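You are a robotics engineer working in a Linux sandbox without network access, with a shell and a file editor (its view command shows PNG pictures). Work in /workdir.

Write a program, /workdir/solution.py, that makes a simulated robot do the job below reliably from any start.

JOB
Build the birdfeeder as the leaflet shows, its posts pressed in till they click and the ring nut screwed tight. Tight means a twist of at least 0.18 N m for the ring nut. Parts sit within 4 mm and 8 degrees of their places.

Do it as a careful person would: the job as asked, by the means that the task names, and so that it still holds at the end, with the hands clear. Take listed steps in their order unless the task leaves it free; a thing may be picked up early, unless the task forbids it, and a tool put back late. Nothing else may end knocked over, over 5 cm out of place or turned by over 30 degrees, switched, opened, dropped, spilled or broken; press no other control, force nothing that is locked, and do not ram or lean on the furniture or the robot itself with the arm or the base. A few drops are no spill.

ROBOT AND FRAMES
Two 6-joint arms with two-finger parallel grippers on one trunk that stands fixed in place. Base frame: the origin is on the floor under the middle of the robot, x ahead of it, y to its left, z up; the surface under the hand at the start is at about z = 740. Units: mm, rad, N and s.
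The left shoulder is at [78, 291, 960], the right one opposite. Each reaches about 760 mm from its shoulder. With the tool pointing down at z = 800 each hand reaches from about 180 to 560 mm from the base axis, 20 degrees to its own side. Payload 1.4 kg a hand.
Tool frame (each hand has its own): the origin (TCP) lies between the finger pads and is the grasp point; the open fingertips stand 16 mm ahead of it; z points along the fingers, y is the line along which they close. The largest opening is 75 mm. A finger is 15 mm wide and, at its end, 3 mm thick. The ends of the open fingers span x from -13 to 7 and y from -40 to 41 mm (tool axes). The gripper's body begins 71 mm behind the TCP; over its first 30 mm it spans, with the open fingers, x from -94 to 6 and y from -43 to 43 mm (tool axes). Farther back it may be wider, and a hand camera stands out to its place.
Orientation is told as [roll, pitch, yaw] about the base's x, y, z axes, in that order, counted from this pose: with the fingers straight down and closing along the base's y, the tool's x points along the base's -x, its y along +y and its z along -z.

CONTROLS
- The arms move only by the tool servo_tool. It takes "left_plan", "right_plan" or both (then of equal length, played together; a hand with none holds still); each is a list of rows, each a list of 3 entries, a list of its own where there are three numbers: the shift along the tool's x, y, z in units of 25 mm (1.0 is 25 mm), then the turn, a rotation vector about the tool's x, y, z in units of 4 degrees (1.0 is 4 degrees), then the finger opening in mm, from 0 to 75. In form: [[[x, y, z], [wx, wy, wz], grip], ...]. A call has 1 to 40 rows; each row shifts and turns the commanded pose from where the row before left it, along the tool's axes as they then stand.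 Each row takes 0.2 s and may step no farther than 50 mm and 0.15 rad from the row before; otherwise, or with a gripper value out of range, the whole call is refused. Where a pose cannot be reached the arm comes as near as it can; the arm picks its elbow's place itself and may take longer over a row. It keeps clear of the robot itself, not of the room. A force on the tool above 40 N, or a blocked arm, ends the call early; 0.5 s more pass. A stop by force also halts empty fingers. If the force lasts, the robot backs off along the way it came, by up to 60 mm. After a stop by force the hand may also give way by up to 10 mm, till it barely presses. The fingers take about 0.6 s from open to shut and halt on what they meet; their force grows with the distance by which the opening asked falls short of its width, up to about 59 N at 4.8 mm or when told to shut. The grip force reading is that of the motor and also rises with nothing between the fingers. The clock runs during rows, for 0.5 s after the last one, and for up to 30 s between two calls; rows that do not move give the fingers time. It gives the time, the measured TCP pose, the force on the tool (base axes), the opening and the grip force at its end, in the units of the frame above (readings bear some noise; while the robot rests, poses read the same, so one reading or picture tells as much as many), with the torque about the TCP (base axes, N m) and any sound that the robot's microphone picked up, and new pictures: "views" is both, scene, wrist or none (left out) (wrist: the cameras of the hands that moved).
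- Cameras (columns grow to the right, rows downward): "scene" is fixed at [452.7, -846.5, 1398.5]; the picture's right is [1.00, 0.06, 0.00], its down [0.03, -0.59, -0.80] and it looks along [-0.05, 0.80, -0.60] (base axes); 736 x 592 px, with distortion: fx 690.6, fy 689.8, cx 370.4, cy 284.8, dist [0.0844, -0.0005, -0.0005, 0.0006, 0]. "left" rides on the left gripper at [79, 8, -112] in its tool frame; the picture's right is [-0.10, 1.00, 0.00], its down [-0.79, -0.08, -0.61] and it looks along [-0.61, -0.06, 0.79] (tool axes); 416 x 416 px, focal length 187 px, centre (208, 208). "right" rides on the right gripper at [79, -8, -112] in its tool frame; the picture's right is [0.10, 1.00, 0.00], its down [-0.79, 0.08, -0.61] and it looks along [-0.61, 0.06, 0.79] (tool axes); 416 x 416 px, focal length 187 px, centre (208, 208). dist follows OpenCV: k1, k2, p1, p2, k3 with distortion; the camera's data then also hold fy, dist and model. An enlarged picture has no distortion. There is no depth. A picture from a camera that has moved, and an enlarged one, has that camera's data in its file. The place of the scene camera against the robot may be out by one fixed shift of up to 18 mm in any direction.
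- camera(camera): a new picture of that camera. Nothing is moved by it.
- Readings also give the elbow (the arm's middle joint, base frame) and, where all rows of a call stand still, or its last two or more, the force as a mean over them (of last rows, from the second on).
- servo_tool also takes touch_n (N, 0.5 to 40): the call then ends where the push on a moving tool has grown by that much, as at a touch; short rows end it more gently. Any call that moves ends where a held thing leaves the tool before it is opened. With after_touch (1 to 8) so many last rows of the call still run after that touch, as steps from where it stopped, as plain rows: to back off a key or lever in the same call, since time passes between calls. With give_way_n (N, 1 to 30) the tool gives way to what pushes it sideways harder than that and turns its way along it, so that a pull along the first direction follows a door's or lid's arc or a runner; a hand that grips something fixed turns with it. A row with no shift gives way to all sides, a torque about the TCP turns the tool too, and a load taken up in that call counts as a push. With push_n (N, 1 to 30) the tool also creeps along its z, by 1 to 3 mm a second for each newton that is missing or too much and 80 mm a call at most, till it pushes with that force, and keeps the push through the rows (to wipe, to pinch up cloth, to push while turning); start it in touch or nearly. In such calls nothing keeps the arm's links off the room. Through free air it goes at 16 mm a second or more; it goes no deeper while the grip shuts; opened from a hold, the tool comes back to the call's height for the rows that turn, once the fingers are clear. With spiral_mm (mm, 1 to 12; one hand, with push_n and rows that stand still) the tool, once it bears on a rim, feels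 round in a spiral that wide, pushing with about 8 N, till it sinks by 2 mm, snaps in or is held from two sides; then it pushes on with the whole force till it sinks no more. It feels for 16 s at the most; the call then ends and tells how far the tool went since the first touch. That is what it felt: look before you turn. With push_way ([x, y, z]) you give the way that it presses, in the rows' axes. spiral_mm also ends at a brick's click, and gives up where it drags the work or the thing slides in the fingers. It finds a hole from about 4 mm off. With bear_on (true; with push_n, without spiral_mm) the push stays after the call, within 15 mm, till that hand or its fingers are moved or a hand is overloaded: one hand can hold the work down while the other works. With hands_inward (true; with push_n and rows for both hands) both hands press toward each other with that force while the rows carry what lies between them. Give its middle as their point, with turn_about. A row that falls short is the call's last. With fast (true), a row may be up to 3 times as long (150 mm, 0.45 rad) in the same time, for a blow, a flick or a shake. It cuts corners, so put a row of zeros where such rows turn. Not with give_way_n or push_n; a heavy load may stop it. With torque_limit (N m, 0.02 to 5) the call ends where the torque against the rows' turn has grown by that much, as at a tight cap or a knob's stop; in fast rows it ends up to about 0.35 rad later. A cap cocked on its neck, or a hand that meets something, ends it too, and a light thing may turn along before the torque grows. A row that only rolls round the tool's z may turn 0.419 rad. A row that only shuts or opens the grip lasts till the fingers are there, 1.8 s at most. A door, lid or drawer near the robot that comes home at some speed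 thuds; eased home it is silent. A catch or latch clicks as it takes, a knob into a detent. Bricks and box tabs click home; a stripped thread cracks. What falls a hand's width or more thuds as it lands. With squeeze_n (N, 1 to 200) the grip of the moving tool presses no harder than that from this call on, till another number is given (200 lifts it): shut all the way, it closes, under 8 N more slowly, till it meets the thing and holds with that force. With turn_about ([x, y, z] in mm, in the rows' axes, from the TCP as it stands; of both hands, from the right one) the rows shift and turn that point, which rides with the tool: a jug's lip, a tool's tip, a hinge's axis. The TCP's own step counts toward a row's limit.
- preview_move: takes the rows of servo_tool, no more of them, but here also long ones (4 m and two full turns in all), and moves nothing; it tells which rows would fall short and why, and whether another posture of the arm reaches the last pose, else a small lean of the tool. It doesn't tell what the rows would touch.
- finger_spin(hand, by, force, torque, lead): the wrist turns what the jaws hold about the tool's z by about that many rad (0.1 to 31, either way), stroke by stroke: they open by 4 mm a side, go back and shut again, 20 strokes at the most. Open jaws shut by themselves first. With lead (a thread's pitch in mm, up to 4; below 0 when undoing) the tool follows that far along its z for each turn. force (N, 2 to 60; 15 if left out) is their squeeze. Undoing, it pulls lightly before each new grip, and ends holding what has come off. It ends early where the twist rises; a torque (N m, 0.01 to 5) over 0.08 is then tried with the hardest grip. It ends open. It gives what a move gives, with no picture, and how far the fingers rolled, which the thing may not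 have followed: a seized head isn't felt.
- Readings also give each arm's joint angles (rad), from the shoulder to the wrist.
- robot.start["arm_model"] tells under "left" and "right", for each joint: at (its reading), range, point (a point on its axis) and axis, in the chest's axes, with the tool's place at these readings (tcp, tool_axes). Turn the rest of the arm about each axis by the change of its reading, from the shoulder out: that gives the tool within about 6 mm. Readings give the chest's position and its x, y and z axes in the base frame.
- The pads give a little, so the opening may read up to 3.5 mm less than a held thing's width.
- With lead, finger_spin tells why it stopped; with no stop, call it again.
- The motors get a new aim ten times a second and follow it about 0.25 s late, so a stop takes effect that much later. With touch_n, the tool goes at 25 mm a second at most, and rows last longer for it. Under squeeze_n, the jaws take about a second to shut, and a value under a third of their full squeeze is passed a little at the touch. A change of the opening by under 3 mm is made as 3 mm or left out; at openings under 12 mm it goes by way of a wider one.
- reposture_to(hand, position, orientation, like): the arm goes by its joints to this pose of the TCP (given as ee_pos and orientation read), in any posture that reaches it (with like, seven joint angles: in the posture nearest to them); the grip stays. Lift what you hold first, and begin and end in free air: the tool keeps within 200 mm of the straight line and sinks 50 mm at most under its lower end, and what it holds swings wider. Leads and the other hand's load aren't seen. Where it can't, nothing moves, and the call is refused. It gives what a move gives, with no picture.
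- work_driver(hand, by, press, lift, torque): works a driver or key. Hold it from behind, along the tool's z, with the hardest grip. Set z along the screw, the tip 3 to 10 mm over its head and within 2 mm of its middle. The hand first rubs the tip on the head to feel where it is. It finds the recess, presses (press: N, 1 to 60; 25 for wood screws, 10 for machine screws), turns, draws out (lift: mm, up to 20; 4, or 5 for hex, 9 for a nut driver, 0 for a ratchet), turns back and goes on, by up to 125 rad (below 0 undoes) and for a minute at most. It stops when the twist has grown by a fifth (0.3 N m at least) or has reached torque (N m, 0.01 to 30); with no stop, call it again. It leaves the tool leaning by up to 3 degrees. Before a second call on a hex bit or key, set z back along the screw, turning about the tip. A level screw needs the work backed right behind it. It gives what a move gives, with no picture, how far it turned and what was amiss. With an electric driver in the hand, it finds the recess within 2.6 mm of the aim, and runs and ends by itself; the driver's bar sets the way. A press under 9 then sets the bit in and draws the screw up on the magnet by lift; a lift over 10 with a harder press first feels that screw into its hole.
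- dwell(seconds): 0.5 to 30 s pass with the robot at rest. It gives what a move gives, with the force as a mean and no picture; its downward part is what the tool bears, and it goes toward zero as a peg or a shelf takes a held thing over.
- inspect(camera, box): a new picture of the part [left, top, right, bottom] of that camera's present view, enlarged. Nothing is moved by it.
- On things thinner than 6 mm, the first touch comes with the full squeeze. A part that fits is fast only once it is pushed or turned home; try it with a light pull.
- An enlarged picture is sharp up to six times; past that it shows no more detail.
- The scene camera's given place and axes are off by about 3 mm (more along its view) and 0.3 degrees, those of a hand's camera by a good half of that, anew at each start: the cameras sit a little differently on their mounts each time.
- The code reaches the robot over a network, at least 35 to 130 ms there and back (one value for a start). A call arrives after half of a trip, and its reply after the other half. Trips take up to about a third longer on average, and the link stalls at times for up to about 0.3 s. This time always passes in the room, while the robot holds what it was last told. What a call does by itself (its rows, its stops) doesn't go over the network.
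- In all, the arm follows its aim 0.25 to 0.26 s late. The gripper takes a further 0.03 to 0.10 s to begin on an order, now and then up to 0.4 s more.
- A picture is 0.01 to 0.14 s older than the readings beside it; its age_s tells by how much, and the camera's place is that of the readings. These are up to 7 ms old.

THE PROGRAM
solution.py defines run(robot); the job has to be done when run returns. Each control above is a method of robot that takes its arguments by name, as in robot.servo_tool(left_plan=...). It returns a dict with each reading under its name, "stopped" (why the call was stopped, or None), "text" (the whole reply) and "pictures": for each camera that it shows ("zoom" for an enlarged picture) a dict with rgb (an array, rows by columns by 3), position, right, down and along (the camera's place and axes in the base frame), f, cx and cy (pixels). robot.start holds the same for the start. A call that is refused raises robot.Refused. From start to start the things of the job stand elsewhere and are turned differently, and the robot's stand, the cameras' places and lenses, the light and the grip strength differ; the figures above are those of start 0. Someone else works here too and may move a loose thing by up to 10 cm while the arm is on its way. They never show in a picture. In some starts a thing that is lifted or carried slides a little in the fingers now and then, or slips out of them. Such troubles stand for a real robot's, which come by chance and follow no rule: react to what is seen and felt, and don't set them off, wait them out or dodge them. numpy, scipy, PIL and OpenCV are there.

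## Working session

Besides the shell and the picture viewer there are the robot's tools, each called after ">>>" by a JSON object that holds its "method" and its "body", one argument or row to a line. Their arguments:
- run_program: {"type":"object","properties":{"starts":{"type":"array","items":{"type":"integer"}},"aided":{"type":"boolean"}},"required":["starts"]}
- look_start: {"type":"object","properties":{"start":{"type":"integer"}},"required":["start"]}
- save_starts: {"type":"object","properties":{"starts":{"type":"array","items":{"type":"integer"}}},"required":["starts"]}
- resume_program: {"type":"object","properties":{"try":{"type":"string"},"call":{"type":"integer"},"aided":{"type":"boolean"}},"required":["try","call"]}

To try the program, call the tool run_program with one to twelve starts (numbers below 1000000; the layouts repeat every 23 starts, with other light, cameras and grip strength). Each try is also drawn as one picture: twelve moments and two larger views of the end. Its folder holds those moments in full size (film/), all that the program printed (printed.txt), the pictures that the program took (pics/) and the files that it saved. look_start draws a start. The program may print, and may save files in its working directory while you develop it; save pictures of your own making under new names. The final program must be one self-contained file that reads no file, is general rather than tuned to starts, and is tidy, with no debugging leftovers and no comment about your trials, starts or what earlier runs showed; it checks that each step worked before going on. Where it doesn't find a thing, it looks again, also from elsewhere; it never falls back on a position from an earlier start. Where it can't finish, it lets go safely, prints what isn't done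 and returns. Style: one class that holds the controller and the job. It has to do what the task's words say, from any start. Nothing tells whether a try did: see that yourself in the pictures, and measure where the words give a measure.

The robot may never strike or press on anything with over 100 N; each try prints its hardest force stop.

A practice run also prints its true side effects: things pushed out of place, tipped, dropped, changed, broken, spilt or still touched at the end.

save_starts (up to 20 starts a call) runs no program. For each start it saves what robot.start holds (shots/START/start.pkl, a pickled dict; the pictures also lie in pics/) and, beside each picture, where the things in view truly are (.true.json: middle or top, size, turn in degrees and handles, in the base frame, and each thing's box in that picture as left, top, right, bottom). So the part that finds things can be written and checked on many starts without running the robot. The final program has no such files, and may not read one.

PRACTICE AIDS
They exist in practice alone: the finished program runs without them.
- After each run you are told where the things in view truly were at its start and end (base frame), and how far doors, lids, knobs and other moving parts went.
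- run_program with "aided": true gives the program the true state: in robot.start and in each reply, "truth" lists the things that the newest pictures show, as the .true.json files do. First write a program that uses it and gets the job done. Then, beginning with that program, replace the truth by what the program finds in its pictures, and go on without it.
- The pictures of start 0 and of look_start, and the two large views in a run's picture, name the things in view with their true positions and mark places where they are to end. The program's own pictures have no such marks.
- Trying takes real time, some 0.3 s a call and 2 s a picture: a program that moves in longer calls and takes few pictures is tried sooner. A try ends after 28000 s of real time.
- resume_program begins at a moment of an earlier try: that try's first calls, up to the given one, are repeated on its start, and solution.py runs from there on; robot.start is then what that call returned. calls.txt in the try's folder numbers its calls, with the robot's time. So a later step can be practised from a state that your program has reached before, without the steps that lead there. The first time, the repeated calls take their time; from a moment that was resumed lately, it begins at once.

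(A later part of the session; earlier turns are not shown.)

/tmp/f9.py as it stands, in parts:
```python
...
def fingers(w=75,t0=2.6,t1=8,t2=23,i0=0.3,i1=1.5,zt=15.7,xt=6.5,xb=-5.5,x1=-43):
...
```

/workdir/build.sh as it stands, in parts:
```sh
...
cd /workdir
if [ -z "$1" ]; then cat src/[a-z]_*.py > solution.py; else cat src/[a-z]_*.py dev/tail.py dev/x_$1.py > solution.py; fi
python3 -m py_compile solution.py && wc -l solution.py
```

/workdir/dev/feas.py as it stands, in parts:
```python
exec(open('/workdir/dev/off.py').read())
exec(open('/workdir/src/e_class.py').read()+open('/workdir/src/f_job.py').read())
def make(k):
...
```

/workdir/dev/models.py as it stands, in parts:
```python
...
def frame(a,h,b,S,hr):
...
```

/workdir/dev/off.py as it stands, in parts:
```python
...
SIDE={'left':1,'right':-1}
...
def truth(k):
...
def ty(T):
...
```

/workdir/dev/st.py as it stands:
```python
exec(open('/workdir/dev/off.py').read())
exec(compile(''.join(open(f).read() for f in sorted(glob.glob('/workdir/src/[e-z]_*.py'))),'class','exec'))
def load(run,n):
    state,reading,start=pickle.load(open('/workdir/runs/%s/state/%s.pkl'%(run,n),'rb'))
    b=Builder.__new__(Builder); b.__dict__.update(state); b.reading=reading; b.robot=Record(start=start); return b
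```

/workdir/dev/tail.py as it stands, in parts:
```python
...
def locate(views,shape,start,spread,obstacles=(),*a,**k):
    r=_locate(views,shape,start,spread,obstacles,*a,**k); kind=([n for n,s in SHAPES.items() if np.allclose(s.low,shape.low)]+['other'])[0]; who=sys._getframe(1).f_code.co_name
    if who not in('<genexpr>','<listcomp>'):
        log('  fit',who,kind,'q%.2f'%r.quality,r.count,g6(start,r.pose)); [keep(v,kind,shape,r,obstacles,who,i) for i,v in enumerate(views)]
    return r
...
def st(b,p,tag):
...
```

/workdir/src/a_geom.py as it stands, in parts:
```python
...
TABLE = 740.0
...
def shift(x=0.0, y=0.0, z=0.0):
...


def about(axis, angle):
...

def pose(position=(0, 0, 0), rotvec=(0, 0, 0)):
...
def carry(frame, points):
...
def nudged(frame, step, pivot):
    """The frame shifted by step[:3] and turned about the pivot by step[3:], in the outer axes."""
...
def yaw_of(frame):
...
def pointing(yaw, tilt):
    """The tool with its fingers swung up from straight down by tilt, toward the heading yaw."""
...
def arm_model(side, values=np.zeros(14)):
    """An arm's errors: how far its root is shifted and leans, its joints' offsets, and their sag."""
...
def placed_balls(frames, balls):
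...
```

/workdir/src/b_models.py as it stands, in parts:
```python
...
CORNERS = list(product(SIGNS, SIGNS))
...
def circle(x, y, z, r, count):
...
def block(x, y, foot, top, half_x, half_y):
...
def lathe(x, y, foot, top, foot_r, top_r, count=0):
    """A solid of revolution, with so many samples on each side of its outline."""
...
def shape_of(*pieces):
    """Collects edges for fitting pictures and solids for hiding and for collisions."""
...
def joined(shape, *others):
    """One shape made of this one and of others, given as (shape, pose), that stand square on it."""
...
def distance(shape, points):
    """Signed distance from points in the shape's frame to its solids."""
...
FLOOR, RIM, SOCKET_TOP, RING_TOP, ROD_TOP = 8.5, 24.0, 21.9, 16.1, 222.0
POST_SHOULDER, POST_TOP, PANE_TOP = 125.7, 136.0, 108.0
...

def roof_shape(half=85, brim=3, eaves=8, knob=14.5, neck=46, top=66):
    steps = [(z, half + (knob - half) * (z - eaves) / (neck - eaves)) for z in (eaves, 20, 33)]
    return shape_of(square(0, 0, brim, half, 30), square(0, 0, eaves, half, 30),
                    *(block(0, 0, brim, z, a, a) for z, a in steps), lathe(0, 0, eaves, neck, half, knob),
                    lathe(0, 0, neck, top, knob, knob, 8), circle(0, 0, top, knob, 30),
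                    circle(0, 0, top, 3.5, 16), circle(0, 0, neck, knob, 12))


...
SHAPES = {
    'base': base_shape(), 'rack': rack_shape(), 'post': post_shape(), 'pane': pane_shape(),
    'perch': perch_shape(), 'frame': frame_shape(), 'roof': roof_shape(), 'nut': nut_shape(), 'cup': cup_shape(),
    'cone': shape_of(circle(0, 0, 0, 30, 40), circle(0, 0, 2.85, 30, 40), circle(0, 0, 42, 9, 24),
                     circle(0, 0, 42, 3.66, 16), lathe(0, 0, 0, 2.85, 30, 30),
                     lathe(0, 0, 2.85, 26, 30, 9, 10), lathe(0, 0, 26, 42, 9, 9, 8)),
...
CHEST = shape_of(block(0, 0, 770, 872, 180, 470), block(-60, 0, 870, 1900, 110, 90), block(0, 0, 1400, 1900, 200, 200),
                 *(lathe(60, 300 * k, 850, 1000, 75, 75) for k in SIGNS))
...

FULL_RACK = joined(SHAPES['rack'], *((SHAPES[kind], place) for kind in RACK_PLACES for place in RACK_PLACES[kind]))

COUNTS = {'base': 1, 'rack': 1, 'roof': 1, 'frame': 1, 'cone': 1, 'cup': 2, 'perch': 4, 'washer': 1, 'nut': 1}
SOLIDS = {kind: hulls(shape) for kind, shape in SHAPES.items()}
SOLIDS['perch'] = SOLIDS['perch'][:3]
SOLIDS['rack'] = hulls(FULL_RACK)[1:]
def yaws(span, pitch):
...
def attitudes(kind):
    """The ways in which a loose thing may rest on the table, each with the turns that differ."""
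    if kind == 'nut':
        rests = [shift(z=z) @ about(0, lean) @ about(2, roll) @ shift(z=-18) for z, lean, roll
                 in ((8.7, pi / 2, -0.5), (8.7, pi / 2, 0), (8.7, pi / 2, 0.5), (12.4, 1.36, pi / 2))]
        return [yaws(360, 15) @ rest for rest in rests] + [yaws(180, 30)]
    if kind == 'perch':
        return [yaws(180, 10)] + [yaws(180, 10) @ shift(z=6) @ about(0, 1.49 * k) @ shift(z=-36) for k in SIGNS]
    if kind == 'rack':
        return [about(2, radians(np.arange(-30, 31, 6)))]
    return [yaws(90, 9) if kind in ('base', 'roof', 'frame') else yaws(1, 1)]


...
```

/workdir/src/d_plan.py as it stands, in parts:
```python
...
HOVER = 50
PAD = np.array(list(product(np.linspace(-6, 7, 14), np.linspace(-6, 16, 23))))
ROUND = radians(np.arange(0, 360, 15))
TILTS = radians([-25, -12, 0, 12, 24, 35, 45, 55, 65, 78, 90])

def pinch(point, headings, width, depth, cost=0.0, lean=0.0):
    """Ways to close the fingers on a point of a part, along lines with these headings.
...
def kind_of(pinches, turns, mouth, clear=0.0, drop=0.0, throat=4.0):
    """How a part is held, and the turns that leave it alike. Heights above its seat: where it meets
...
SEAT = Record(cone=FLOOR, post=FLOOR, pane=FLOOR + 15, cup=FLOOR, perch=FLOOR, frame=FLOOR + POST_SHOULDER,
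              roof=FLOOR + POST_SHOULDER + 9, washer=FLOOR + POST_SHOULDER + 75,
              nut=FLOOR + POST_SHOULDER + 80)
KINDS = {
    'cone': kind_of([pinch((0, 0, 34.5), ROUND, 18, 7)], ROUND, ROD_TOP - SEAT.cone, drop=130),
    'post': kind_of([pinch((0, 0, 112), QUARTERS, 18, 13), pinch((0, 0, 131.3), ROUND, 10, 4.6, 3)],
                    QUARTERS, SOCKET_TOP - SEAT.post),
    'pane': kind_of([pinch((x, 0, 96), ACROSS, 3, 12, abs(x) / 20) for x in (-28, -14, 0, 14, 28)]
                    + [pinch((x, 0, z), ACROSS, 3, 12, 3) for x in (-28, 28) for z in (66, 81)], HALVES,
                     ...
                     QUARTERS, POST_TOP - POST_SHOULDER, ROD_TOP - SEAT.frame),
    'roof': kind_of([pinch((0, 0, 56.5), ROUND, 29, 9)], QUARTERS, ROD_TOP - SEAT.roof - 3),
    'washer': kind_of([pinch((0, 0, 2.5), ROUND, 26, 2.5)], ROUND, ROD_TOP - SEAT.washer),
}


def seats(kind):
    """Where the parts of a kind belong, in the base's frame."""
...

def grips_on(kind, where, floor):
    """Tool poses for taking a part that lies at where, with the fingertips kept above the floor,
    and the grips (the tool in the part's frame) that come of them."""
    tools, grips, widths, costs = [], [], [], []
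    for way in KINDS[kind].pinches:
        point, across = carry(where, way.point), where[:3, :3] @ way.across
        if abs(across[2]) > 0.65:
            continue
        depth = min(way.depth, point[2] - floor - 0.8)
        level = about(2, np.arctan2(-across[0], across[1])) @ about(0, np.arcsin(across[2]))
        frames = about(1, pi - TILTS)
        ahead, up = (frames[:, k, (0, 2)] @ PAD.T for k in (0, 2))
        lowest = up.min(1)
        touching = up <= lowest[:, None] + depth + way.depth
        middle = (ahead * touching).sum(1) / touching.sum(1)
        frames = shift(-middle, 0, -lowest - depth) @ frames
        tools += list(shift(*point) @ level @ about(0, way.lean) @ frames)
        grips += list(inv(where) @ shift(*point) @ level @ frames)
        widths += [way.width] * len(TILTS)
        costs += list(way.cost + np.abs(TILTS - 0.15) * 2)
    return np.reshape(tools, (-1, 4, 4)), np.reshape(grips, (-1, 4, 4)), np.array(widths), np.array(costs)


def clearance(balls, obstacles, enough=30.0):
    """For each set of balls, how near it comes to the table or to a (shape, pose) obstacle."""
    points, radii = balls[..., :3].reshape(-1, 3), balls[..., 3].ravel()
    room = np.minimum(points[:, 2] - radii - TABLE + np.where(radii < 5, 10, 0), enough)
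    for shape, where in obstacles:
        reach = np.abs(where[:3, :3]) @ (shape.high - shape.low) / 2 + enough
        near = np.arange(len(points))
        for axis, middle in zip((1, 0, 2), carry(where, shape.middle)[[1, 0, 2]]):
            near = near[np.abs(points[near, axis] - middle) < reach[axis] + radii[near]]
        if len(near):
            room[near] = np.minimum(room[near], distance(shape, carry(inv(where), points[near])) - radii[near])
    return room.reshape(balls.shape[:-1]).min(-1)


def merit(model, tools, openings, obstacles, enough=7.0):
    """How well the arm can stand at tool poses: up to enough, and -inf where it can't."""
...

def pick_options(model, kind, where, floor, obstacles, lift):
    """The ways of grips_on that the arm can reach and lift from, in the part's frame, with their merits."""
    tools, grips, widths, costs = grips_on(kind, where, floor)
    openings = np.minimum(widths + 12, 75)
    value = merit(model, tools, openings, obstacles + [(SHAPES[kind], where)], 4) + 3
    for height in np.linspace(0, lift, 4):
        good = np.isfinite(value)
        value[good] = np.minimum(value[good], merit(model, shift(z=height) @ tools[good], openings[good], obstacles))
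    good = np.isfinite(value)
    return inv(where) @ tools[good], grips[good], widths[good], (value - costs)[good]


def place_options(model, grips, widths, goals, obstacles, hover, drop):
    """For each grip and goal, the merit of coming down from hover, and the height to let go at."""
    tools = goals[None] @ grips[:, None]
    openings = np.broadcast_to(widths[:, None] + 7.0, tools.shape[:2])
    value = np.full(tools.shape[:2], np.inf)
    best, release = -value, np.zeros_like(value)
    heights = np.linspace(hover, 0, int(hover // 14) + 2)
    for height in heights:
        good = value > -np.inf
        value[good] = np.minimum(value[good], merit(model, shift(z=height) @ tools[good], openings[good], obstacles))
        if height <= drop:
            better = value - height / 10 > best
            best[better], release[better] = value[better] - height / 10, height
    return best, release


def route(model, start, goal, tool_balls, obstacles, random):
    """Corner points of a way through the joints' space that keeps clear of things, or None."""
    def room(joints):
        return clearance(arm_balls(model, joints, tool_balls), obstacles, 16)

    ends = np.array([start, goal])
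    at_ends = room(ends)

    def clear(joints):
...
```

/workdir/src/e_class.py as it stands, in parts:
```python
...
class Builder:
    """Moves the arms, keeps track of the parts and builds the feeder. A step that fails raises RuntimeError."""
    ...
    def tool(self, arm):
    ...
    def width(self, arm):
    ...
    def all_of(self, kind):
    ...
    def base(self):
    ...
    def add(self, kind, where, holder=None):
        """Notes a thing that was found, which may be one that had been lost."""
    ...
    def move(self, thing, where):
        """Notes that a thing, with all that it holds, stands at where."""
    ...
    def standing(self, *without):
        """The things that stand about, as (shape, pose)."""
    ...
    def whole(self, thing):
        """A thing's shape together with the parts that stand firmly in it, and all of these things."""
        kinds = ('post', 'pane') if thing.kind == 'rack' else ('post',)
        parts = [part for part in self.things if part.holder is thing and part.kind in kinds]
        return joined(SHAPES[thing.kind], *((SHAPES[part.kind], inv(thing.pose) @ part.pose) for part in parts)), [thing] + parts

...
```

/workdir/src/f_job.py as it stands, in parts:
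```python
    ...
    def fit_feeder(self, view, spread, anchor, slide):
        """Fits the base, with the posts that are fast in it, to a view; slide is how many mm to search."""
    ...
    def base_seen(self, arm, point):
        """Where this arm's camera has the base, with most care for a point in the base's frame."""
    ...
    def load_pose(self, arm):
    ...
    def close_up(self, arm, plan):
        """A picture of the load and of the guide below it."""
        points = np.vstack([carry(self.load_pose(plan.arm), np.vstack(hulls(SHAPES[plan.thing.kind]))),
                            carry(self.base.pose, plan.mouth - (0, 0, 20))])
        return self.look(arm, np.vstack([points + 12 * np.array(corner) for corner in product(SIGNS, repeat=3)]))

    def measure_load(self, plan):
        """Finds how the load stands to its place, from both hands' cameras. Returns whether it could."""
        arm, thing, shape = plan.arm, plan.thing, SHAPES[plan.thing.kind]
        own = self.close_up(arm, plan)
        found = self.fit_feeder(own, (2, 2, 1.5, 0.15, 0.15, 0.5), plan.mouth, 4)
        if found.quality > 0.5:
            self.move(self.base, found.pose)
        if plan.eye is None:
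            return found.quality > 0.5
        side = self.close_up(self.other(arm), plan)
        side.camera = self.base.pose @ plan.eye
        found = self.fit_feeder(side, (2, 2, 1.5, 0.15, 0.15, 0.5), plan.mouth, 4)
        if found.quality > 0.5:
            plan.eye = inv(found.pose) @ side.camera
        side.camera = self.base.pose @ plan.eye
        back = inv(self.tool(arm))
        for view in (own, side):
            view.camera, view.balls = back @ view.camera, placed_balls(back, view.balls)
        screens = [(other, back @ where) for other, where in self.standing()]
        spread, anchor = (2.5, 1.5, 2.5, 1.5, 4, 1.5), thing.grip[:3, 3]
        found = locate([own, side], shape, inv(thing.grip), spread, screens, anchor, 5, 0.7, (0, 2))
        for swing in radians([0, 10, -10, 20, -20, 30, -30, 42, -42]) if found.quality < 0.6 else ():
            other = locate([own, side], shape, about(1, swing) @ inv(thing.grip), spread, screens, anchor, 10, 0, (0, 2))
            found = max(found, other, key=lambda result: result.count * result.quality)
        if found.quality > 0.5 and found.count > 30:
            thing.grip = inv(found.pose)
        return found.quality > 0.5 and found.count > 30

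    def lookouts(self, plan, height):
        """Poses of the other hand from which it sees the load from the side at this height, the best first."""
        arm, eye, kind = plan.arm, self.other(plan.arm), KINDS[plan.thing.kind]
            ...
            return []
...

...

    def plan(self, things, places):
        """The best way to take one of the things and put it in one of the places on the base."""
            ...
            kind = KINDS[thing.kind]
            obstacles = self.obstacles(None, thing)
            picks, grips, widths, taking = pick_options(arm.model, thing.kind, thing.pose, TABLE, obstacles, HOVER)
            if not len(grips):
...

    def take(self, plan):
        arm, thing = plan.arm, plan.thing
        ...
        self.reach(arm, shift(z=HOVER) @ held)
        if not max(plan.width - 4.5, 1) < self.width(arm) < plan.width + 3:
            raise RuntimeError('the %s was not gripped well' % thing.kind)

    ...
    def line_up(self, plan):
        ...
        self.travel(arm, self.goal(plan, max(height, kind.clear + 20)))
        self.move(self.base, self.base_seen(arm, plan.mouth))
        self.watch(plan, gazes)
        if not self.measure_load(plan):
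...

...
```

View /workdir/pics/a.png

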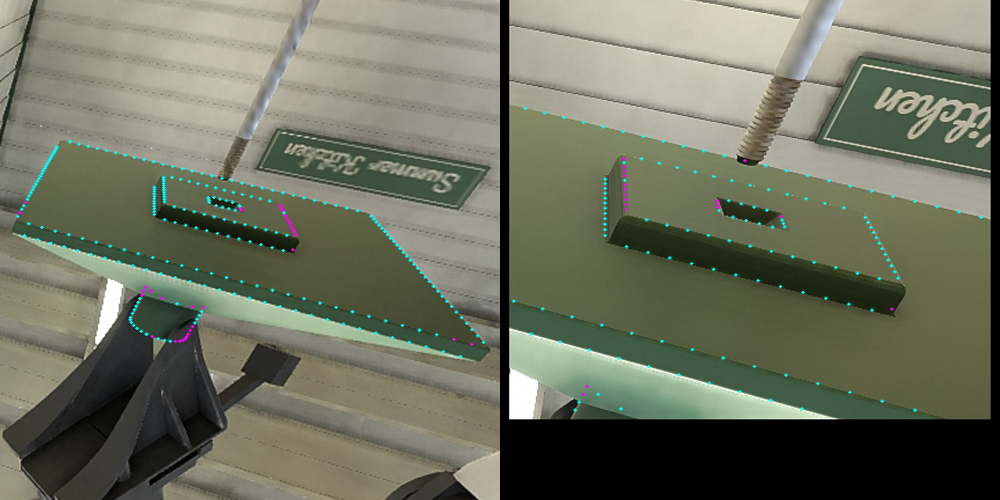

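```bash
cd /workdir && python3 - <<'E'
s=open('src/b_models.py').read()
s=s.replace("half=85, brim=3, eaves=8, knob=14.5, neck=46, top=66):","half=85, brim=6, eaves=11, knob=14.9, neck=46.2, top=66.3):")
s=s.replace("for z in (eaves, 20, 33)]","for z in (eaves, 22, 34)]")
s=s.replace("lathe(0, 0, eaves, neck, half, knob),\n","lathe(0, 0, eaves, neck, half, knob),\n                    block(0, 0, 0, brim, 29, 29), ").replace(",                     lathe(0, 0, neck, top, knob, knob, 8), circle(0, 0, top, knob, 30),\n                    circle(",", lathe(0, 0, neck, top, knob, knob, 8),\n                    circle(0, 0, top, knob, 30), circle(")
s=s.replace("\n\n\n\nFULL_RACK","\nFULL_RACK")
open('src/b_models.py','w').write(s)
s=open('src/d_plan.py').read()
s=s.replace("""roof=FLOOR + POST_SHOULDER + 9, washer=FLOOR + POST_SHOULDER + 75,
              nut=FLOOR + POST_SHOULDER + 80)""","""roof=FLOOR + POST_SHOULDER + 6, washer=206.5, nut=211.5)
CROWN = joined(shape_of(lathe(0, 0, SEAT.washer, ROD_TOP, 2.9, 2.9, 14)), (SHAPES['roof'], shift(z=SEAT.roof)))""")
s=s.replace("ROD_TOP - SEAT.roof - 3),","ROD_TOP - SEAT.roof, throat=12),")
open('src/d_plan.py','w').write(s)
s=open('src/e_class.py').read()
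s=s.replace("""        kinds = ('post', 'pane') if thing.kind == 'rack' else ('post',)
        parts = [part for part in self.things if part.holder is thing and part.kind in kinds]
""","""        parts = [part for part in self.things if part.holder is thing]
        if any(part.kind == 'roof' for part in parts):
            return CROWN, [thing] + [part for part in parts if part.kind not in ('washer', 'nut')]
        parts = [part for part in parts if part.kind == 'post' or thing.kind == 'rack']
""")
open('src/e_class.py','w').write(s)
s=open('src/f_job.py').read()
a=s.index("    def measure_load"); b=s.index("    def lookouts")
s=s[:a]+'''    def fit_grip(self, arm, views):
        """Finds how the load lies in the fingers. Returns whether it could."""
        thing, back = arm.load, inv(self.tool(arm))
        views = [Record(**{**vars(view), 'camera': back @ view.camera, 'balls': placed_balls(back, view.balls)})
                 for view in views]
        screens = [(other, back @ where) for other, where in self.standing()]
        shape, spread, anchor = SHAPES[thing.kind], (2.5, 1.5, 2.5, 1.5, 4, 1.5), thing.grip[:3, 3]
        found = locate(views, shape, inv(thing.grip), spread, screens, anchor, 5, 0.7, (0, 2))
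        for axis, swing in product((1, 0), radians([10, -10, 20, -20, 30, -30, 42, -42])):
            if found.quality < 0.65:
                other = locate(views, shape, about(axis, swing) @ inv(thing.grip), spread, screens, anchor, 10, 0, (0, 2))
                found = max(found, other, key=lambda result: result.count * result.quality)
        if found.quality > 0.5 and found.count > 30:
            thing.grip = inv(found.pose)
        return found.quality > 0.5 and found.count > 30

    def measure_load(self, plan):
        """Finds how the load stands to its place, from both hands' cameras. Returns whether it could."""
        arm, spread = plan.arm, (2, 2, 1.5, 0.15, 0.15, 0.5)
        own = self.close_up(arm, plan)
        if plan.thing.kind != 'roof':
            found = self.fit_feeder(own, spread, plan.mouth, 4)
            if found.quality > 0.5:
                self.move(self.base, found.pose)
            if plan.eye is None:
                return found.quality > 0.5
        side = self.close_up(self.other(arm), plan)
        side.camera = self.base.pose @ plan.eye
        found = self.fit_feeder(side, spread, plan.mouth, 4)
        if found.quality > 0.5:
            plan.eye = inv(found.pose) @ side.camera
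        side.camera = self.base.pose @ plan.eye
        if plan.thing.kind != 'roof':
            return self.fit_grip(arm, [own, side])
        held = self.fit_grip(arm, [own])
        found = locate([side], SHAPES['roof'], self.load_pose(arm), (6, 6, 4, 1, 1, 1), (), np.zeros(3), 12)
        if held and found.quality > 0.6:
            self.move(self.base, self.load_pose(arm) @ inv(found.pose) @ self.base.pose)
        return held and found.quality > 0.6

'''+s[b:]
s=s.replace("""        self.move(self.base, self.base_seen(arm, plan.mouth))
        self.watch""","""        if plan.thing.kind != 'roof':
            self.move(self.base, self.base_seen(arm, plan.mouth))
        self.watch""")
s=s.replace("""                            carry(self.base.pose, plan.mouth - (0, 0, 20))])
""","""                            carry(self.base.pose, plan.mouth - (0, 0, 20))])
        if plan.thing.kind == 'roof':
            points = np.vstack([points, carry(self.base.pose, [(90 * i, 90 * j, 0) for i, j in CORNERS])])
""")
open('src/f_job.py','w').write(s)
s=open('dev/tail.py').read()
s=s.replace("if np.allclose(s.low,shape.low)]+['other'])","if np.allclose(s.low,shape.low)]+['crown'])")
open('dev/tail.py','w').write(s)
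E
grep -n -A7 "^def roof_shape" src/b_models.py; cat sv.py; ./build.sh job
```

```text
162:def roof_shape(half=85, brim=6, eaves=11, knob=14.9, neck=46.2, top=66.3):
163-    steps = [(z, half + (knob - half) * (z - eaves) / (neck - eaves)) for z in (eaves, 22, 34)]
164-    return shape_of(square(0, 0, brim, half, 30), square(0, 0, eaves, half, 30),
165-                    *(block(0, 0, brim, z, a, a) for z, a in steps), lathe(0, 0, eaves, neck, half, knob),
166-                    block(0, 0, 0, brim, 29, 29), lathe(0, 0, neck, top, knob, knob, 8),
167-                    circle(0, 0, top, knob, 30), circle(0, 0, top, 3.5, 16), circle(0, 0, neck, knob, 12))
168-
169-
# sv.py pattern [scale] : raw + overlay montage of saved fits
exec(open('/workdir/dev/off.py').read())
V=[v for p in sys.argv[1:] for v in saved(p)]; ims=[]
for v in V[:12]:
    sh=SHAPES.get(v.kind,SHAPES['base']); s=2 if len(V)<3 else 1.3 if len(V)<7 else 1
    im=draw(v,[(sh,v.pose)],s,[(SHAPES[k],w) for k,w in getattr(v,'obstacles',[]) if k in SHAPES]); cv2.putText(im,v.file.split('/')[-1][:-4]+' %.2f'%v.quality,(3,12),0,0.42,(0,255,0)); ims.append(im)
    if len(V)==1: ims.append(cv2.resize(v.rgb[...,::-1],None,fx=s,fy=s,interpolation=cv2.INTER_CUBIC))
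c=min(len(ims),2 if len(V)<3 else 3 if len(V)<7 else 4); ims+=[ims[0]*0]*(-len(ims)%c)
cv2.imwrite('pics/a.png',np.vstack([np.hstack(ims[i:i+c]) for i in range(0,len(ims),c)]))
1627 solution.py
```

>>> {"method": "resume_program", "body": {
  "try": "034_start0",
  "call": 690
}}

```text
start 0: the program ran to its end; ended at 1079 s after 59 calls; force stops 0; side effects: none; picture: runs/036_start0/film.png
truly, at the start (base frame, mm): birdfeeder base middle [435.0, 100.0, 851.0], turned -90.0 degrees; seed cone middle [310.0, 356.0, 761.0], turned 91.0 degrees; amber pane middle [468.0, -137.0, 798.0], turned -91.0 degrees; bird perch middle [251.0, -178.0, 761.0], turned -146.0 degrees; amber pane middle [467.0, -261.0, 798.0], turned -91.0 degrees; bird perch middle [589.0, 35.0, 761.0], turned -104.0 degrees; amber pane middle [416.0, -137.0, 798.0], turned -91.0 degrees; bird perch middle [252.0, 0.0, 761.0], turned -43.0 degrees; amber pane middle [415.0, -261.0, 798.0], turned -91.0 degrees; bird perch middle [654.0, -365.0, 761.0], turned -112.0 degrees; jelly cup middle [609.0, 178.0, 753.0], turned 144.0 degrees; jelly cup middle [259.0, 202.0, 753.0], turned -123.0 degrees; top frame middle [291.0, 491.0, 746.0], turned -169.0 degrees; birdfeeder roof middle [606.0, 424.0, 773.0], turned -77.0 degrees; roof washer middle [252.0, 98.0, 742.0], turned 177.0 degrees; corner post middle [526.0, -95.0, 812.0], turned -91.0 degrees
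truly, at the end (base frame, mm): birdfeeder base middle [439.0, 101.0, 851.0], turned -91.0 degrees; seed cone middle [439.0, 101.0, 769.0], turned 166.0 degrees; bird perch middle [547.0, 100.0, 769.0], turned -91.0 degrees; amber pane middle [394.0, 101.0, 818.0], turned -90.0 degrees; bird perch middle [439.0, -6.0, 769.0], turned 179.0 degrees; amber pane middle [484.0, 100.0, 818.0], turned -91.0 degrees; amber pane middle [438.0, 56.0, 818.0], turned 179.0 degrees; bird perch middle [332.0, 102.0, 769.0], turned -91.0 degrees; jelly cup middle [362.0, 180.0, 761.0], turned 102.0 degrees; jelly cup middle [360.0, 24.0, 761.0], turned -171.0 degrees; birdfeeder roof middle [439.0, 100.0, 913.0], turned -91.0 degrees; roof washer middle [439.0, 100.0, 949.0], turned -139.0 degrees; corner post middle [484.0, 55.0, 816.0], turned -1.0 degrees; corner post middle [394.0, 56.0, 816.0], turned -89.0 degrees; parts holder middle [420.0, -199.0, 749.0], turned -91.0 degrees; leaflet middle [796.0, 79.0, 873.0], turned -77.0 degrees
```

```bash
cd /workdir && cut -c1-190 runs/036_start0/log.txt | grep -v "measure_load $\|step<\|-> None" | sed 's/ lag.*//; s/ [0-9]*w\]/]/; s/  */ /g' | head -70; sed -i "s/SHAPES.get(v.kind,SHAPES\['base'\])/SHAPES.get(v.kind,CROWN)/" sv.py; ls runs/036_start0/v | grep jpg | tail -12
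```

```text
[690 1002s] resumed 034_start0 690 1002.0 [array([ 0.1, 0. , -0.1]), array([ 0. , -0.2, 0.2])]
[690 1002s] plan 
[690 1002s] plan left v12.2 [616.46 433.45] -33/35/1 -> [0. 0.] -45/35/0 rel 0.0 grip [-2.34 2.34 64.61]
[690 1002s] take 
[693 1011s] fit measure roof q0.84 158 [-4.11 -8.23 1.74 -1.67 0.93 1.2 ]
[700 1019s] held 29.0 [ 0.03 0. -1.08 0. -0. 0. ]
[700 1019s] line_up 
[701 1024s] watch 
[703 1028s] fit fit_feeder base q0.69 214 [-7.27 4.6 -0.3 0.22 0.19 0.88]
[703 1028s] eye [-111.03 -254.5 226.81] 66/49/0
[705 1028s] fit fit_feeder base q0.89 234 [ 0.12 -0.09 0.04 -0.01 -0.02 -0.03]
[705 1028s] fit fit_grip roof q0.87 153 [-0.61 0.15 1.43 0.25 -0.01 0.26]
[705 1028s] fit measure_load roof q0.87 158 [ 0.76 0.94 -0.07 0.05 -0.23 0.39]
[705 1028s] seen True [-2.14 -5.28 96.91] rot [ 0.52 0.76 -0.45] F [-0.2, 1.1, -0.8]
[708 1030s] fit fit_feeder base q0.86 224 [-0.03 -0.08 0.02 -0. -0.01 -0.01]
[708 1030s] fit fit_grip roof q0.89 155 [ 0.03 -0.01 0.04 -0.01 0.01 -0.03]
[708 1030s] fit measure_load roof q0.86 156 [ 0.06 -0.18 -0.32 0.06 0.04 -0.09]
[708 1030s] seen True [-0.26 0.14 89.8 ] rot [ 0.34 0.08 -0.05] F [3.5, -0.6, 0.1]
[708 1030s] offset [-0.26 0.14 89.8 ]
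[708 1030s] CHECKPOINT lined roof
[708 1030s] enter 
[711 1031s] fit fit_feeder base q0.88 220 [ 0.05 -0.02 0.02 -0. -0.01 -0.01]
[711 1031s] fit fit_grip roof q0.89 154 [-0.22 -0.34 0.36 -0.12 -0.01 0.03]
[711 1031s] fit measure_load roof q0.86 156 [ 0. 0.48 -0.14 -0.13 0.09 -0.06]
[711 1031s] seen True [ 0.31 0.19 82.44] rot [0.17 0.29 0.19] F [4.5, -2.1, 0.3]
[712 1033s] glide<enter [-0.23 0.51 68.36] rot [0.27 0.29 0.34] F [2.6, -1.3, -0.7]
[712 1033s] lower 
[713 1033s] reply {'stopped': "stopped in row 12 (left hand): the force on the tool changed by as much as was asked; the commanded pose now lies on the row's line, as far along as th
[713 1036s] glide<reach [-1.02 -1.37 15.06] rot [ 0.47 -0.22 0.15] F [-2.9, 1.6, -3.7]
[714 1038s] glide<reach [ 0.11 -0.71 0.03] rot [ 0.32 0.25 -0.03] F [2.0, -0.2, 4.2]
[714 1038s] let_go 
[717 1042s] glide<reach [ 2.21 1.12 102.9 ] rot [-0.21 -0.26 -0.2 ] F [-2.3, 1.4, -2.1]
[718 1042s] CHECKPOINT placed roof
[718 1042s] plan 
[718 1042s] plan left v10.9 [256.66 94.86] -75/24/0 -> [0. 0.] -31/24/0 rel 0.0 grip [-0.32 1.18 20.5 ]
[718 1042s] take 
[721 1050s] fit measure washer q0.94 80 [ 1.65 3.06 1.34 -0.19 0.08 0. ]
[728 1058s] held 23.7 [-0.96 0. 0.27 -0. -0. -0. ]
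[728 1058s] line_up 
[730 1062s] fit fit_feeder crown q0.87 165 [ 0.56 2.67 -1.04 0.06 0.22 0.3 ]
[730 1062s] watch 
[732 1067s] fit fit_feeder crown q0.91 139 [-7.22 3.27 0.35 0.27 -0.13 0.82]
[732 1067s] eye [ -72.03 -234.09 123.16] 105/49/0
[733 1067s] fit fit_feeder crown q0.66 77 [-0.1 0.07 0.39 -0.05 -0.02 -0.06]
[734 1067s] fit fit_feeder crown q0.87 90 [ 0.27 0.47 -0.23 0.01 -0.04 -0.06]
[734 1067s] fit fit_grip washer q0.68 80 [-0.29 -0.16 -1.08 1.24 0.35 -0.57]
[734 1067s] seen True [ 5.57 -1.15 38.47] rot [-1.31 0.8 -0.88] F [-1.3, 1.2, 0.7]
[736 1069s] fit fit_feeder crown q0.61 59 [ 0.88 -0.22 0.38 -0.03 -0.1 0.07]
[737 1069s] fit fit_feeder crown q0.87 88 [ 0.02 -0.09 -0.11 -0.02 -0. -0.02]
[737 1069s] fit fit_grip washer q0.76 87 [-0.25 -0.05 0.67 0.23 -0.39 -0.1 ]
[737 1069s] seen True [ 0.08 -0.18 22.48] rot [-0.34 0.11 -0.18] F [4.9, -2.6, 1.4]
[737 1069s] offset [ 0.08 -0.18 22.48]
[737 1069s] CHECKPOINT lined washer
[737 1069s] enter 
[739 1070s] fit fit_feeder crown q0.76 65 [-0.67 -1.79 -0.41 -0.03 -0.05 -0.19]
[740 1070s] fit fit_feeder crown q0.83 81 [ 0.1 0.07 -0.18 -0.02 -0.01 -0.01]
[740 1070s] fit fit_grip washer q0.84 98 [-0. 0.1 0.12 -0.64 0.35 0.3 ]
[740 1070s] seen True [-1.94 0.7 18.9 ] rot [ 1.02 -0.05 0.19] F [2.6, -1.7, 2.0]
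[742 1072s] fit fit_feeder crown q0.72 59 [ 0.56 1.29 0.27 0.01 -0.01 0.06]
[743 1072s] fit fit_feeder crown q0.79 72 [-0.06 -0.34 0.04 -0.01 0. -0.02]
[743 1072s] fit fit_grip washer q0.89 104 [ 0.1 -0.01 -0.12 -0.27 -0. 0.13]
[743 1072s] seen True [-0.45 0.12 17.16] rot [ 0.58 -0.09 0.34] F [4.5, -3.0, 1.1]
[744 1074s] glide<enter [ 0.61 -0.02 10.05] rot [ 0.47 -0.13 0.24] F [2.3, -1.4, 1.1]
[744 1074s] lower 
[745 1075s] glide<reach [ 1.06 -0.67 -0.29] rot [ 0.4 0.04 -0.12] F [1.9, -0.8, 7.5]
[745 1075s] let_go 
[748 1079s] glide<reach [ 1.91 0.78 37.52] rot [ 0.06 -0.35 -0.06] F [-0.7, 0.8, -0.3]
[749 1079s] CHECKPOINT placed washer
0737_fit_feeder_crown_0.jpg
0737_fit_grip_washer_0.jpg
0737_fit_grip_washer_1.jpg
0739_fit_feeder_crown_0.jpg
0740_fit_feeder_crown_0.jpg
0740_fit_grip_washer_0.jpg
0740_fit_grip_washer_1.jpg
0742_fit_feeder_crown_0.jpg
0743_fit_feeder_crown_0.jpg
0743_fit_grip_washer_0.jpg
0743_fit_grip_washer_1.jpg
0749_placed_washer_0.jpg
```

```bash
cd /workdir && python3 - <<'E'
exec(open('/workdir/dev/off.py').read())
H=radians(np.arange(-170,171,5))
for k in range(12):
    B=[T for kind,T in truth(k) if kind=='base'][0]; o='%2d %s'%(k,B[:2,3].round())
    ob=[(CHEST,np.eye(4)),(CROWN,B)]
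    for side in (1,-1):
        m=arm_model(side); o+=' | '+'LR'[side<0]
        for tilt in (0,12,24,35,45,55,65):
            T=B@shift(z=226)@about(2,-yaw_of(B))@pointing(H,radians(tilt))@shift(z=-6)
            ok=merit(m,T,26,ob)>0
            runs=np.diff(np.r_[0,ok,0]); a,b=np.flatnonzero(runs==1),np.flatnonzero(runs==-1)
            o+=' %3d'%(((b-a).max()-1)*5 if len(a) else -1)
    print(o)
E
python3 - <<'E'
exec(open('/workdir/dev/st.py').read())
b=load('036_start0',749); print(b.all_of('nut'))
E
```

```text
 0 [435. 100.] | L   5 145 155 155 155 155 145 | R  -1  -1  -1  80 110 125 135
 1 [513.  71.] | L  -1  -1  85 125 135 140 145 | R  -1  -1  -1  -1  80 105 120
 2 [464. 138.] | L  -1 125 155 155 155 155 145 | R  -1  -1  -1  -1  70  95 115
 3 [440.   4.] | L  -1  -1 115 135 145 145 145 | R  -1  -1 115 135 140 145 145
 4 [453. 140.] | L   5 145 155 155 155 155 145 | R  -1  -1  -1  -1  75 105 115
 5 [430.  62.] | L  -1 115 150 155 155 155 145 | R  -1  -1  60 120 130 140 140
 6 [479. -10.] | L  -1  -1  45 115 130 135 140 | R  -1  -1  80 120 130 140 140
 7 [350.  23.] | L  35 180 170 165 160 155 150 | R  -1 130 155 155 155 155 145
 8 [450.  31.] | L  -1  -1 125 140 145 150 145 | R  -1  -1  80 120 130 140 140
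 9 [418. -60.] | L  -1  -1  90 120 135 140 140 | R  -1 135 155 155 155 150 150
10 [364.  47.] | L  40 185 170 170 160 155 150 | R  -1  40 135 145 150 150 145
11 [415.   9.] | L  -1  55 140 150 150 150 145 | R  -1  -1 130 140 145 145 145
[namespace(kind='nut', pose=array([[ -0.28,   0.15,   0.95, 429.49],
       [  0.96,   0.13,   0.26, 367.27],
       [ -0.08,   0.98,  -0.18, 751.57],
       [  0.  ,   0.  ,   0.  ,   1.  ]]), holder=None, grip=None, lost=False)]
```

```bash
cd /workdir && python3 - <<'E'
s=open('src/d_plan.py').read()
s=s.replace("TILTS = radians([-25, -12,","TILTS = radians([-35, -25, -12,")
s=s.replace("""ROUND, ROD_TOP - SEAT.washer),
""","""ROUND, ROD_TOP - SEAT.washer),
    'nut': kind_of([pinch((0, 0, 28 + 3 * sin(a) ** 2), [a], 6.2 + 22.6 * abs(cos(a)), 6) for a in ROUND],
                   ROUND, ROD_TOP - SEAT.nut, throat=1),
""")
s=s.replace("if abs(across[2]) > 0.65:","if abs(across[2]) > 0.135:")
s=s.replace("level = about(2, np.arctan2(-across[0], across[1])) @ about(0, np.arcsin(across[2]))","level = shift(*point) @ about(2, np.arctan2(-across[0], across[1]))")
s=s.replace("shift(*point) @ level @","level @")
s=s.replace('''def pick_options(model, kind, where, floor, obstacles, lift):
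    """The ways of grips_on that the arm can reach and lift from, in the part's frame, with their merits."""
    tools, grips, widths, costs = grips_on(kind, where, floor)
    openings = np.minimum(widths + 12, 75)
    value = merit(model, tools, openings, obstacles + [(SHAPES[kind], where)], 4) + 3
    for height in np.linspace(0, lift, 4):
        good = np.isfinite(value)
        value[good] = np.minimum(value[good], merit(model, shift(z=height) @ tools[good], openings[good], obstacles))
    good = np.isfinite(value)
    return inv(where) @ tools[good], grips[good], widths[good], (value - costs)[good]
''','''def pick_merits(model, ways, kind, where, obstacles):
    """How well the arm can take a part that lies at where, and lift it, in each of the ways."""
    tools, openings = where @ ways.picks, np.minimum(ways.widths + 12, 75)
    value = merit(model, tools, openings, obstacles + [(SHAPES[kind], where)], 4) + 3
    for height in np.linspace(0, HOVER, 4):
        good = np.isfinite(value)
        value[good] = np.minimum(value[good], merit(model, shift(z=height) @ tools[good], openings[good], obstacles))
    return value - ways.costs
''')
a=s.index("def grips_on"); b=s.index("def clearance")
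s=s[:a]+'''def ways_to_take(kind, where):
    """Tool poses for taking a part that lies at where, with the fingertips kept above the table,
    and the grips that come of them; both in the part's frame."""
    rows = []
    frames = about(1, pi - TILTS)
    ahead, up = (frames[:, k, (0, 2)] @ PAD.T for k in (0, 2))
    lowest = up.min(1)
    for way in KINDS[kind].pinches:
        point, across = carry(where, way.point), where[:3, :3] @ way.across
        if abs(across[2]) < 0.135:
            depth = min(way.depth, point[2] - TABLE - 0.8)
            touching = up <= lowest[:, None] + depth + way.depth
            tools = shift(-(ahead * touching).sum(1) / touching.sum(1), 0, -lowest - depth) @ frames
            square_on = inv(where) @ shift(*point) @ about(2, np.arctan2(-across[0], across[1]))
            rows += zip(square_on @ about(0, way.lean) @ tools, square_on @ tools,
                        [way.width] * len(TILTS), way.cost + np.abs(TILTS - 0.15) * 2)
    if not rows:
        raise RuntimeError('the %s lies so that it cannot be gripped' % kind)
    return Record(**dict(zip(('picks', 'grips', 'widths', 'costs'), map(np.array, zip(*rows)))))


'''+s[b:]
a=s.index("def place_options"); b=s.index("def route")
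s=s[:a]+'''def place_merits(model, grips, widths, goals, obstacles, hover, drop=0):
    """For each grip and goal, the merit of coming down from hover, and the height to let go at."""
    tools = goals[None] @ grips[:, None]
    openings = np.broadcast_to(widths[:, None] + 7.0, tools.shape[:2])
    value = np.full(tools.shape[:2], np.inf)
    best, release = -value, np.zeros_like(value)
    for height in np.linspace(hover, 0, int(hover // 14) + 2):
        good = value > -np.inf
        value[good] = np.minimum(value[good], merit(model, shift(z=height) @ tools[good], openings[good], obstacles))
        if height <= drop:
            better = value - height / 10 > best
            best[better], release[better] = value[better] - height / 10, height
    return best, release


'''+s[b:]
open('src/d_plan.py','w').write(s)
s=open('src/f_job.py').read()
a=s.index("    def plan(self"); b=s.index("    def take")
s=s[:a]+'''    def plan(self, things, places, hover, drop=0, bonus=0):
        """The best way to take one of the things and to bring it to one of the places in the base's frame."""
        best = Record(value=-np.inf)
        for thing, arm in product(things, self.arms):
            obstacles, ways = self.obstacles(None, thing), ways_to_take(thing.kind, thing.pose)
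            taking = pick_merits(arm.model, ways, thing.kind, thing.pose, obstacles)
            good = np.flatnonzero(taking > -np.inf)
            if len(good):
                placing, release = place_merits(arm.model, ways.grips[good], ways.widths[good],
                                                self.base.pose @ places, obstacles, hover, drop)
                value = taking[good, None] + placing + bonus
                i, j = np.unravel_index(value.argmax(), value.shape)
                if value[i, j] > best.value:
                    best = Record(value=value[i, j], thing=thing, arm=arm, pick=ways.picks[good[i]], place=places[j],
                                  grip=ways.grips[good[i]], width=ways.widths[good[i]], release=release[i, j])
        return best

    def free_spots(self, thing):
        """Places on the table, in the base's frame, where the thing could lie as it lies now."""
        shape = SHAPES[thing.kind]
        radius = norm(shape.high - shape.low) / 2 + 25
        spots = np.array([(x, y, TABLE + 10) for x in range(260, 561, 50) for y in range(-520, 521, 65)])
        room = np.min([distance(other, carry(inv(where), spots)) for other, where in self.standing(thing)], 0)
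        spots = spots[room > radius]
        spots = spots[np.argsort(norm(np.abs(spots[:, :2]) - (380, 250), axis=1))[:16]]
        rest = shift(*-carry(thing.pose, shape.middle)[:2]) @ thing.pose
        return (inv(self.base.pose) @ shift(*spots[:, :2].T)[:, None] @ yaws(360, 30) @ rest).reshape(-1, 4, 4)

    def plan_relay(self, thing, places):
        """The best way to lay the thing elsewhere, so that it can be brought to one of the places from there."""
        kind, obstacles = KINDS[thing.kind], self.obstacles(None, thing)
        spots, ways = self.free_spots(thing), ways_to_take(thing.kind, thing.pose)
        onward = np.full(len(spots), -np.inf)
        for arm in self.arms:
            placing = place_merits(arm.model, ways.grips, ways.widths, self.base.pose @ places, obstacles,
                                   kind.clear + 20, kind.drop)[0].max(1) - ways.costs
            good = np.argsort(-placing)[:min(np.isfinite(placing).sum(), 40)]
            taking = place_merits(arm.model, ways.picks[good], ways.widths[good] + 5, self.base.pose @ spots,
                                  obstacles, HOVER)[0]
            onward = np.maximum(onward, (taking + placing[good, None]).max(0, initial=-np.inf))
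        good = np.argsort(-onward)[:min(np.isfinite(onward).sum(), 40)]
        return self.plan([thing], spots[good], HOVER, bonus=onward[good]) if len(good) else Record(value=-np.inf)

'''+s[b:]
s=s.replace("if not max(plan.width - 4.5, 1) < self.width(arm) < plan.width + 3:","if not (4 if thing.kind == 'nut' else max(plan.width - 4.5, 1)) < self.width(arm) < plan.width + 3:")
open('src/f_job.py','w').write(s)
E
cat > dev/feas.py <<'E'
exec(open('/workdir/dev/st.py').read())
def make(k):
    b=Builder.__new__(Builder); b.things=[]; b.random=np.random.default_rng(0)
    b.arms=[Record(name=n,side=s,model=arm_model(s),plain=arm_model(s),load=None) for n,s in SIDE.items()]
    for kind,T in sorted(truth(k),key=lambda x:x[0]!='base'):
        if kind not in('post','pane'): b.add(kind,T)
    return b
E
python3 - <<'E'
exec(open('/workdir/dev/st.py').read())
b=load('036_start0',749); nut=b.all_of('nut')[0]; K=KINDS['nut']; places=seats('nut')[0]@K.turns
T0=nut.pose
for a in range(0,360,30):
    nut.pose=nudged(T0,np.array([0,0,0,0,0,radians(a)]),T0[:3,3]); t=time.time()
    p=b.plan([nut],places,K.clear+20); o='%d'%a
    if p.value>-np.inf: o+=' direct %.1f %s %s %s'%(p.value,p.arm.name,ty(nut.pose@p.pick),ty(b.base.pose@p.place@p.grip))
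    else:
        p=b.plan_relay(nut,places)
        if p.value>-np.inf: o+=' relay %.1f %s %s %s %s'%(p.value,p.arm.name,ty(nut.pose@p.pick),ty(b.base.pose@p.place@p.grip),(b.base.pose@p.place)[:3,3])
    print(o,'%.1fs'%(time.time()-t))
E
```

```text
0 direct 10.3 left 16/-11 -71/88 0.0s
30 direct 12.1 left 46/-11 -71/88 0.0s
60 direct 13.3 left 76/-11 -71/88 0.0s
90 direct 13.3 left 106/-11 -71/88 0.0s
120 direct 13.1 left -43/35 -146/-65 0.0s
150 direct 13.1 left -13/35 -146/-65 0.0s
180 direct 13.1 left 16/35 -146/-65 0.0s
210 direct 13.1 left 46/35 -146/-65 0.0s
240 direct 13.3 left -103/-11 -71/88 0.0s
270 direct 13.3 left -73/-11 -71/88 0.0s
300 direct 13.3 left -43/-11 -71/88 0.0s
330 direct 11.1 left -13/-11 -71/88 0.0s
```

```bash
cd /workdir && python3 - <<'E'
s=open('src/d_plan.py').read()
s=s.replace("""def place_merits(model, grips, widths, goals, obstacles, hover, drop=0):
    \"\"\"For each grip and goal, the merit of coming down from hover, and the height to let go at.\"\"\"
""","""def place_merits(model, grips, widths, goals, obstacles, kind=None):
    \"\"\"For each grip and goal, the merit of coming down to it, and the height to let go at.
    The goals are the seats of a kind of part, or else places on the table.\"\"\"
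    hover, drop = (KINDS[kind].clear + 20, KINDS[kind].drop) if kind else (HOVER, 0)
""")
s=s.replace("""    return best, release
""","""    if kind == 'nut':
        turning = np.minimum.accumulate([np.roll(best, k, 1) for k in range(10)])
        best = np.max([turning[k] + 3 * (k - 9) for k in range(6, 10)], 0)
    return best, release
""")
s=s.replace("""    best, release = -value, np.zeros_like(value)
    for height in np.linspace(hover, 0, int(hover // 14) + 2):""","""    best, release = -value, np.zeros_like(value)
    for height in np.linspace(hover, KINDS[kind].inside if kind == 'nut' else 0, int(hover // 14) + 2):""")
s=s.replace("ROUND, ROD_TOP - SEAT.nut, throat=1)","ROUND, ROD_TOP - SEAT.nut, drop=10, throat=2)")
open('src/d_plan.py','w').write(s)
s=open('src/f_job.py').read()
s=s.replace("def plan(self, things, places, hover, drop=0, bonus=0):","def plan(self, things, places, kind=None, bonus=0):")
s=s.replace("self.base.pose @ places, obstacles, hover, drop)","self.base.pose @ places, obstacles, kind)")
s=s.replace("""        kind, obstacles = KINDS[thing.kind], self.obstacles(None, thing)
""","""        obstacles = self.obstacles(None, thing)
""")
s=s.replace("kind.clear + 20, kind.drop)[0]","thing.kind)[0]").replace("""self.base.pose @ spots,
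                                  obstacles, HOVER)[0]""","""self.base.pose @ spots, obstacles)[0]""").replace("spots[good], HOVER, bonus","spots[good], bonus")
open('src/f_job.py','w').write(s)
E
python3 - <<'E'
exec(open('/workdir/dev/st.py').read())
b=load('036_start0',749); nut=b.all_of('nut')[0]; K=KINDS['nut']; places=seats('nut')[0]@K.turns
T0=nut.pose
for a in range(0,360,30):
    nut.pose=nudged(T0,np.array([0,0,0,0,0,radians(a)]),T0[:3,3]); t=time.time()
    p=b.plan([nut],places,'nut'); o='%d'%a
    if p.value>-np.inf: o+=' direct %.1f %s %s %s'%(p.value,p.arm.name,ty(nut.pose@p.pick),ty(b.base.pose@p.place@p.grip))
    else:
        p=b.plan_relay(nut,places)
        if p.value>-np.inf: o+=' relay %.1f %s %s %s %s'%(p.value,p.arm.name,ty(nut.pose@p.pick),ty(b.base.pose@p.place@p.grip),(b.base.pose@p.place)[:3,3])
    print(o,'%.1fs'%(time.time()-t))
E
```

```text
0 relay 22.2 left 16/11 106/12 [365.3  305.49 751.57] 0.1s
30 relay 22.2 left 46/11 76/11 [354.84 305.45 751.57] 0.1s
60 direct 7.0 left 76/-24 33/75 0.0s
90 direct 8.3 left 106/-24 33/75 0.0s
120 direct 6.4 left 136/-24 33/75 0.0s
150 relay 22.2 left -13/12 -73/11 [465.3  305.49 751.57] 0.1s
180 relay 22.2 left 16/12 -73/12 [465.3  305.49 751.57] 0.1s
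210 relay 22.2 left 46/12 -103/12 [254.84 240.45 751.57] 0.1s
240 relay 22.2 left 76/11 -103/12 [254.84 240.45 751.57] 0.1s
270 relay 22.2 left -73/12 16/12 [290.49 319.7  751.57] 0.1s
300 relay 22.2 left -43/11 106/11 [365.3  305.49 751.57] 0.1s
330 relay 22.2 left -13/11 76/12 [354.84 305.45 751.57] 0.1s
```

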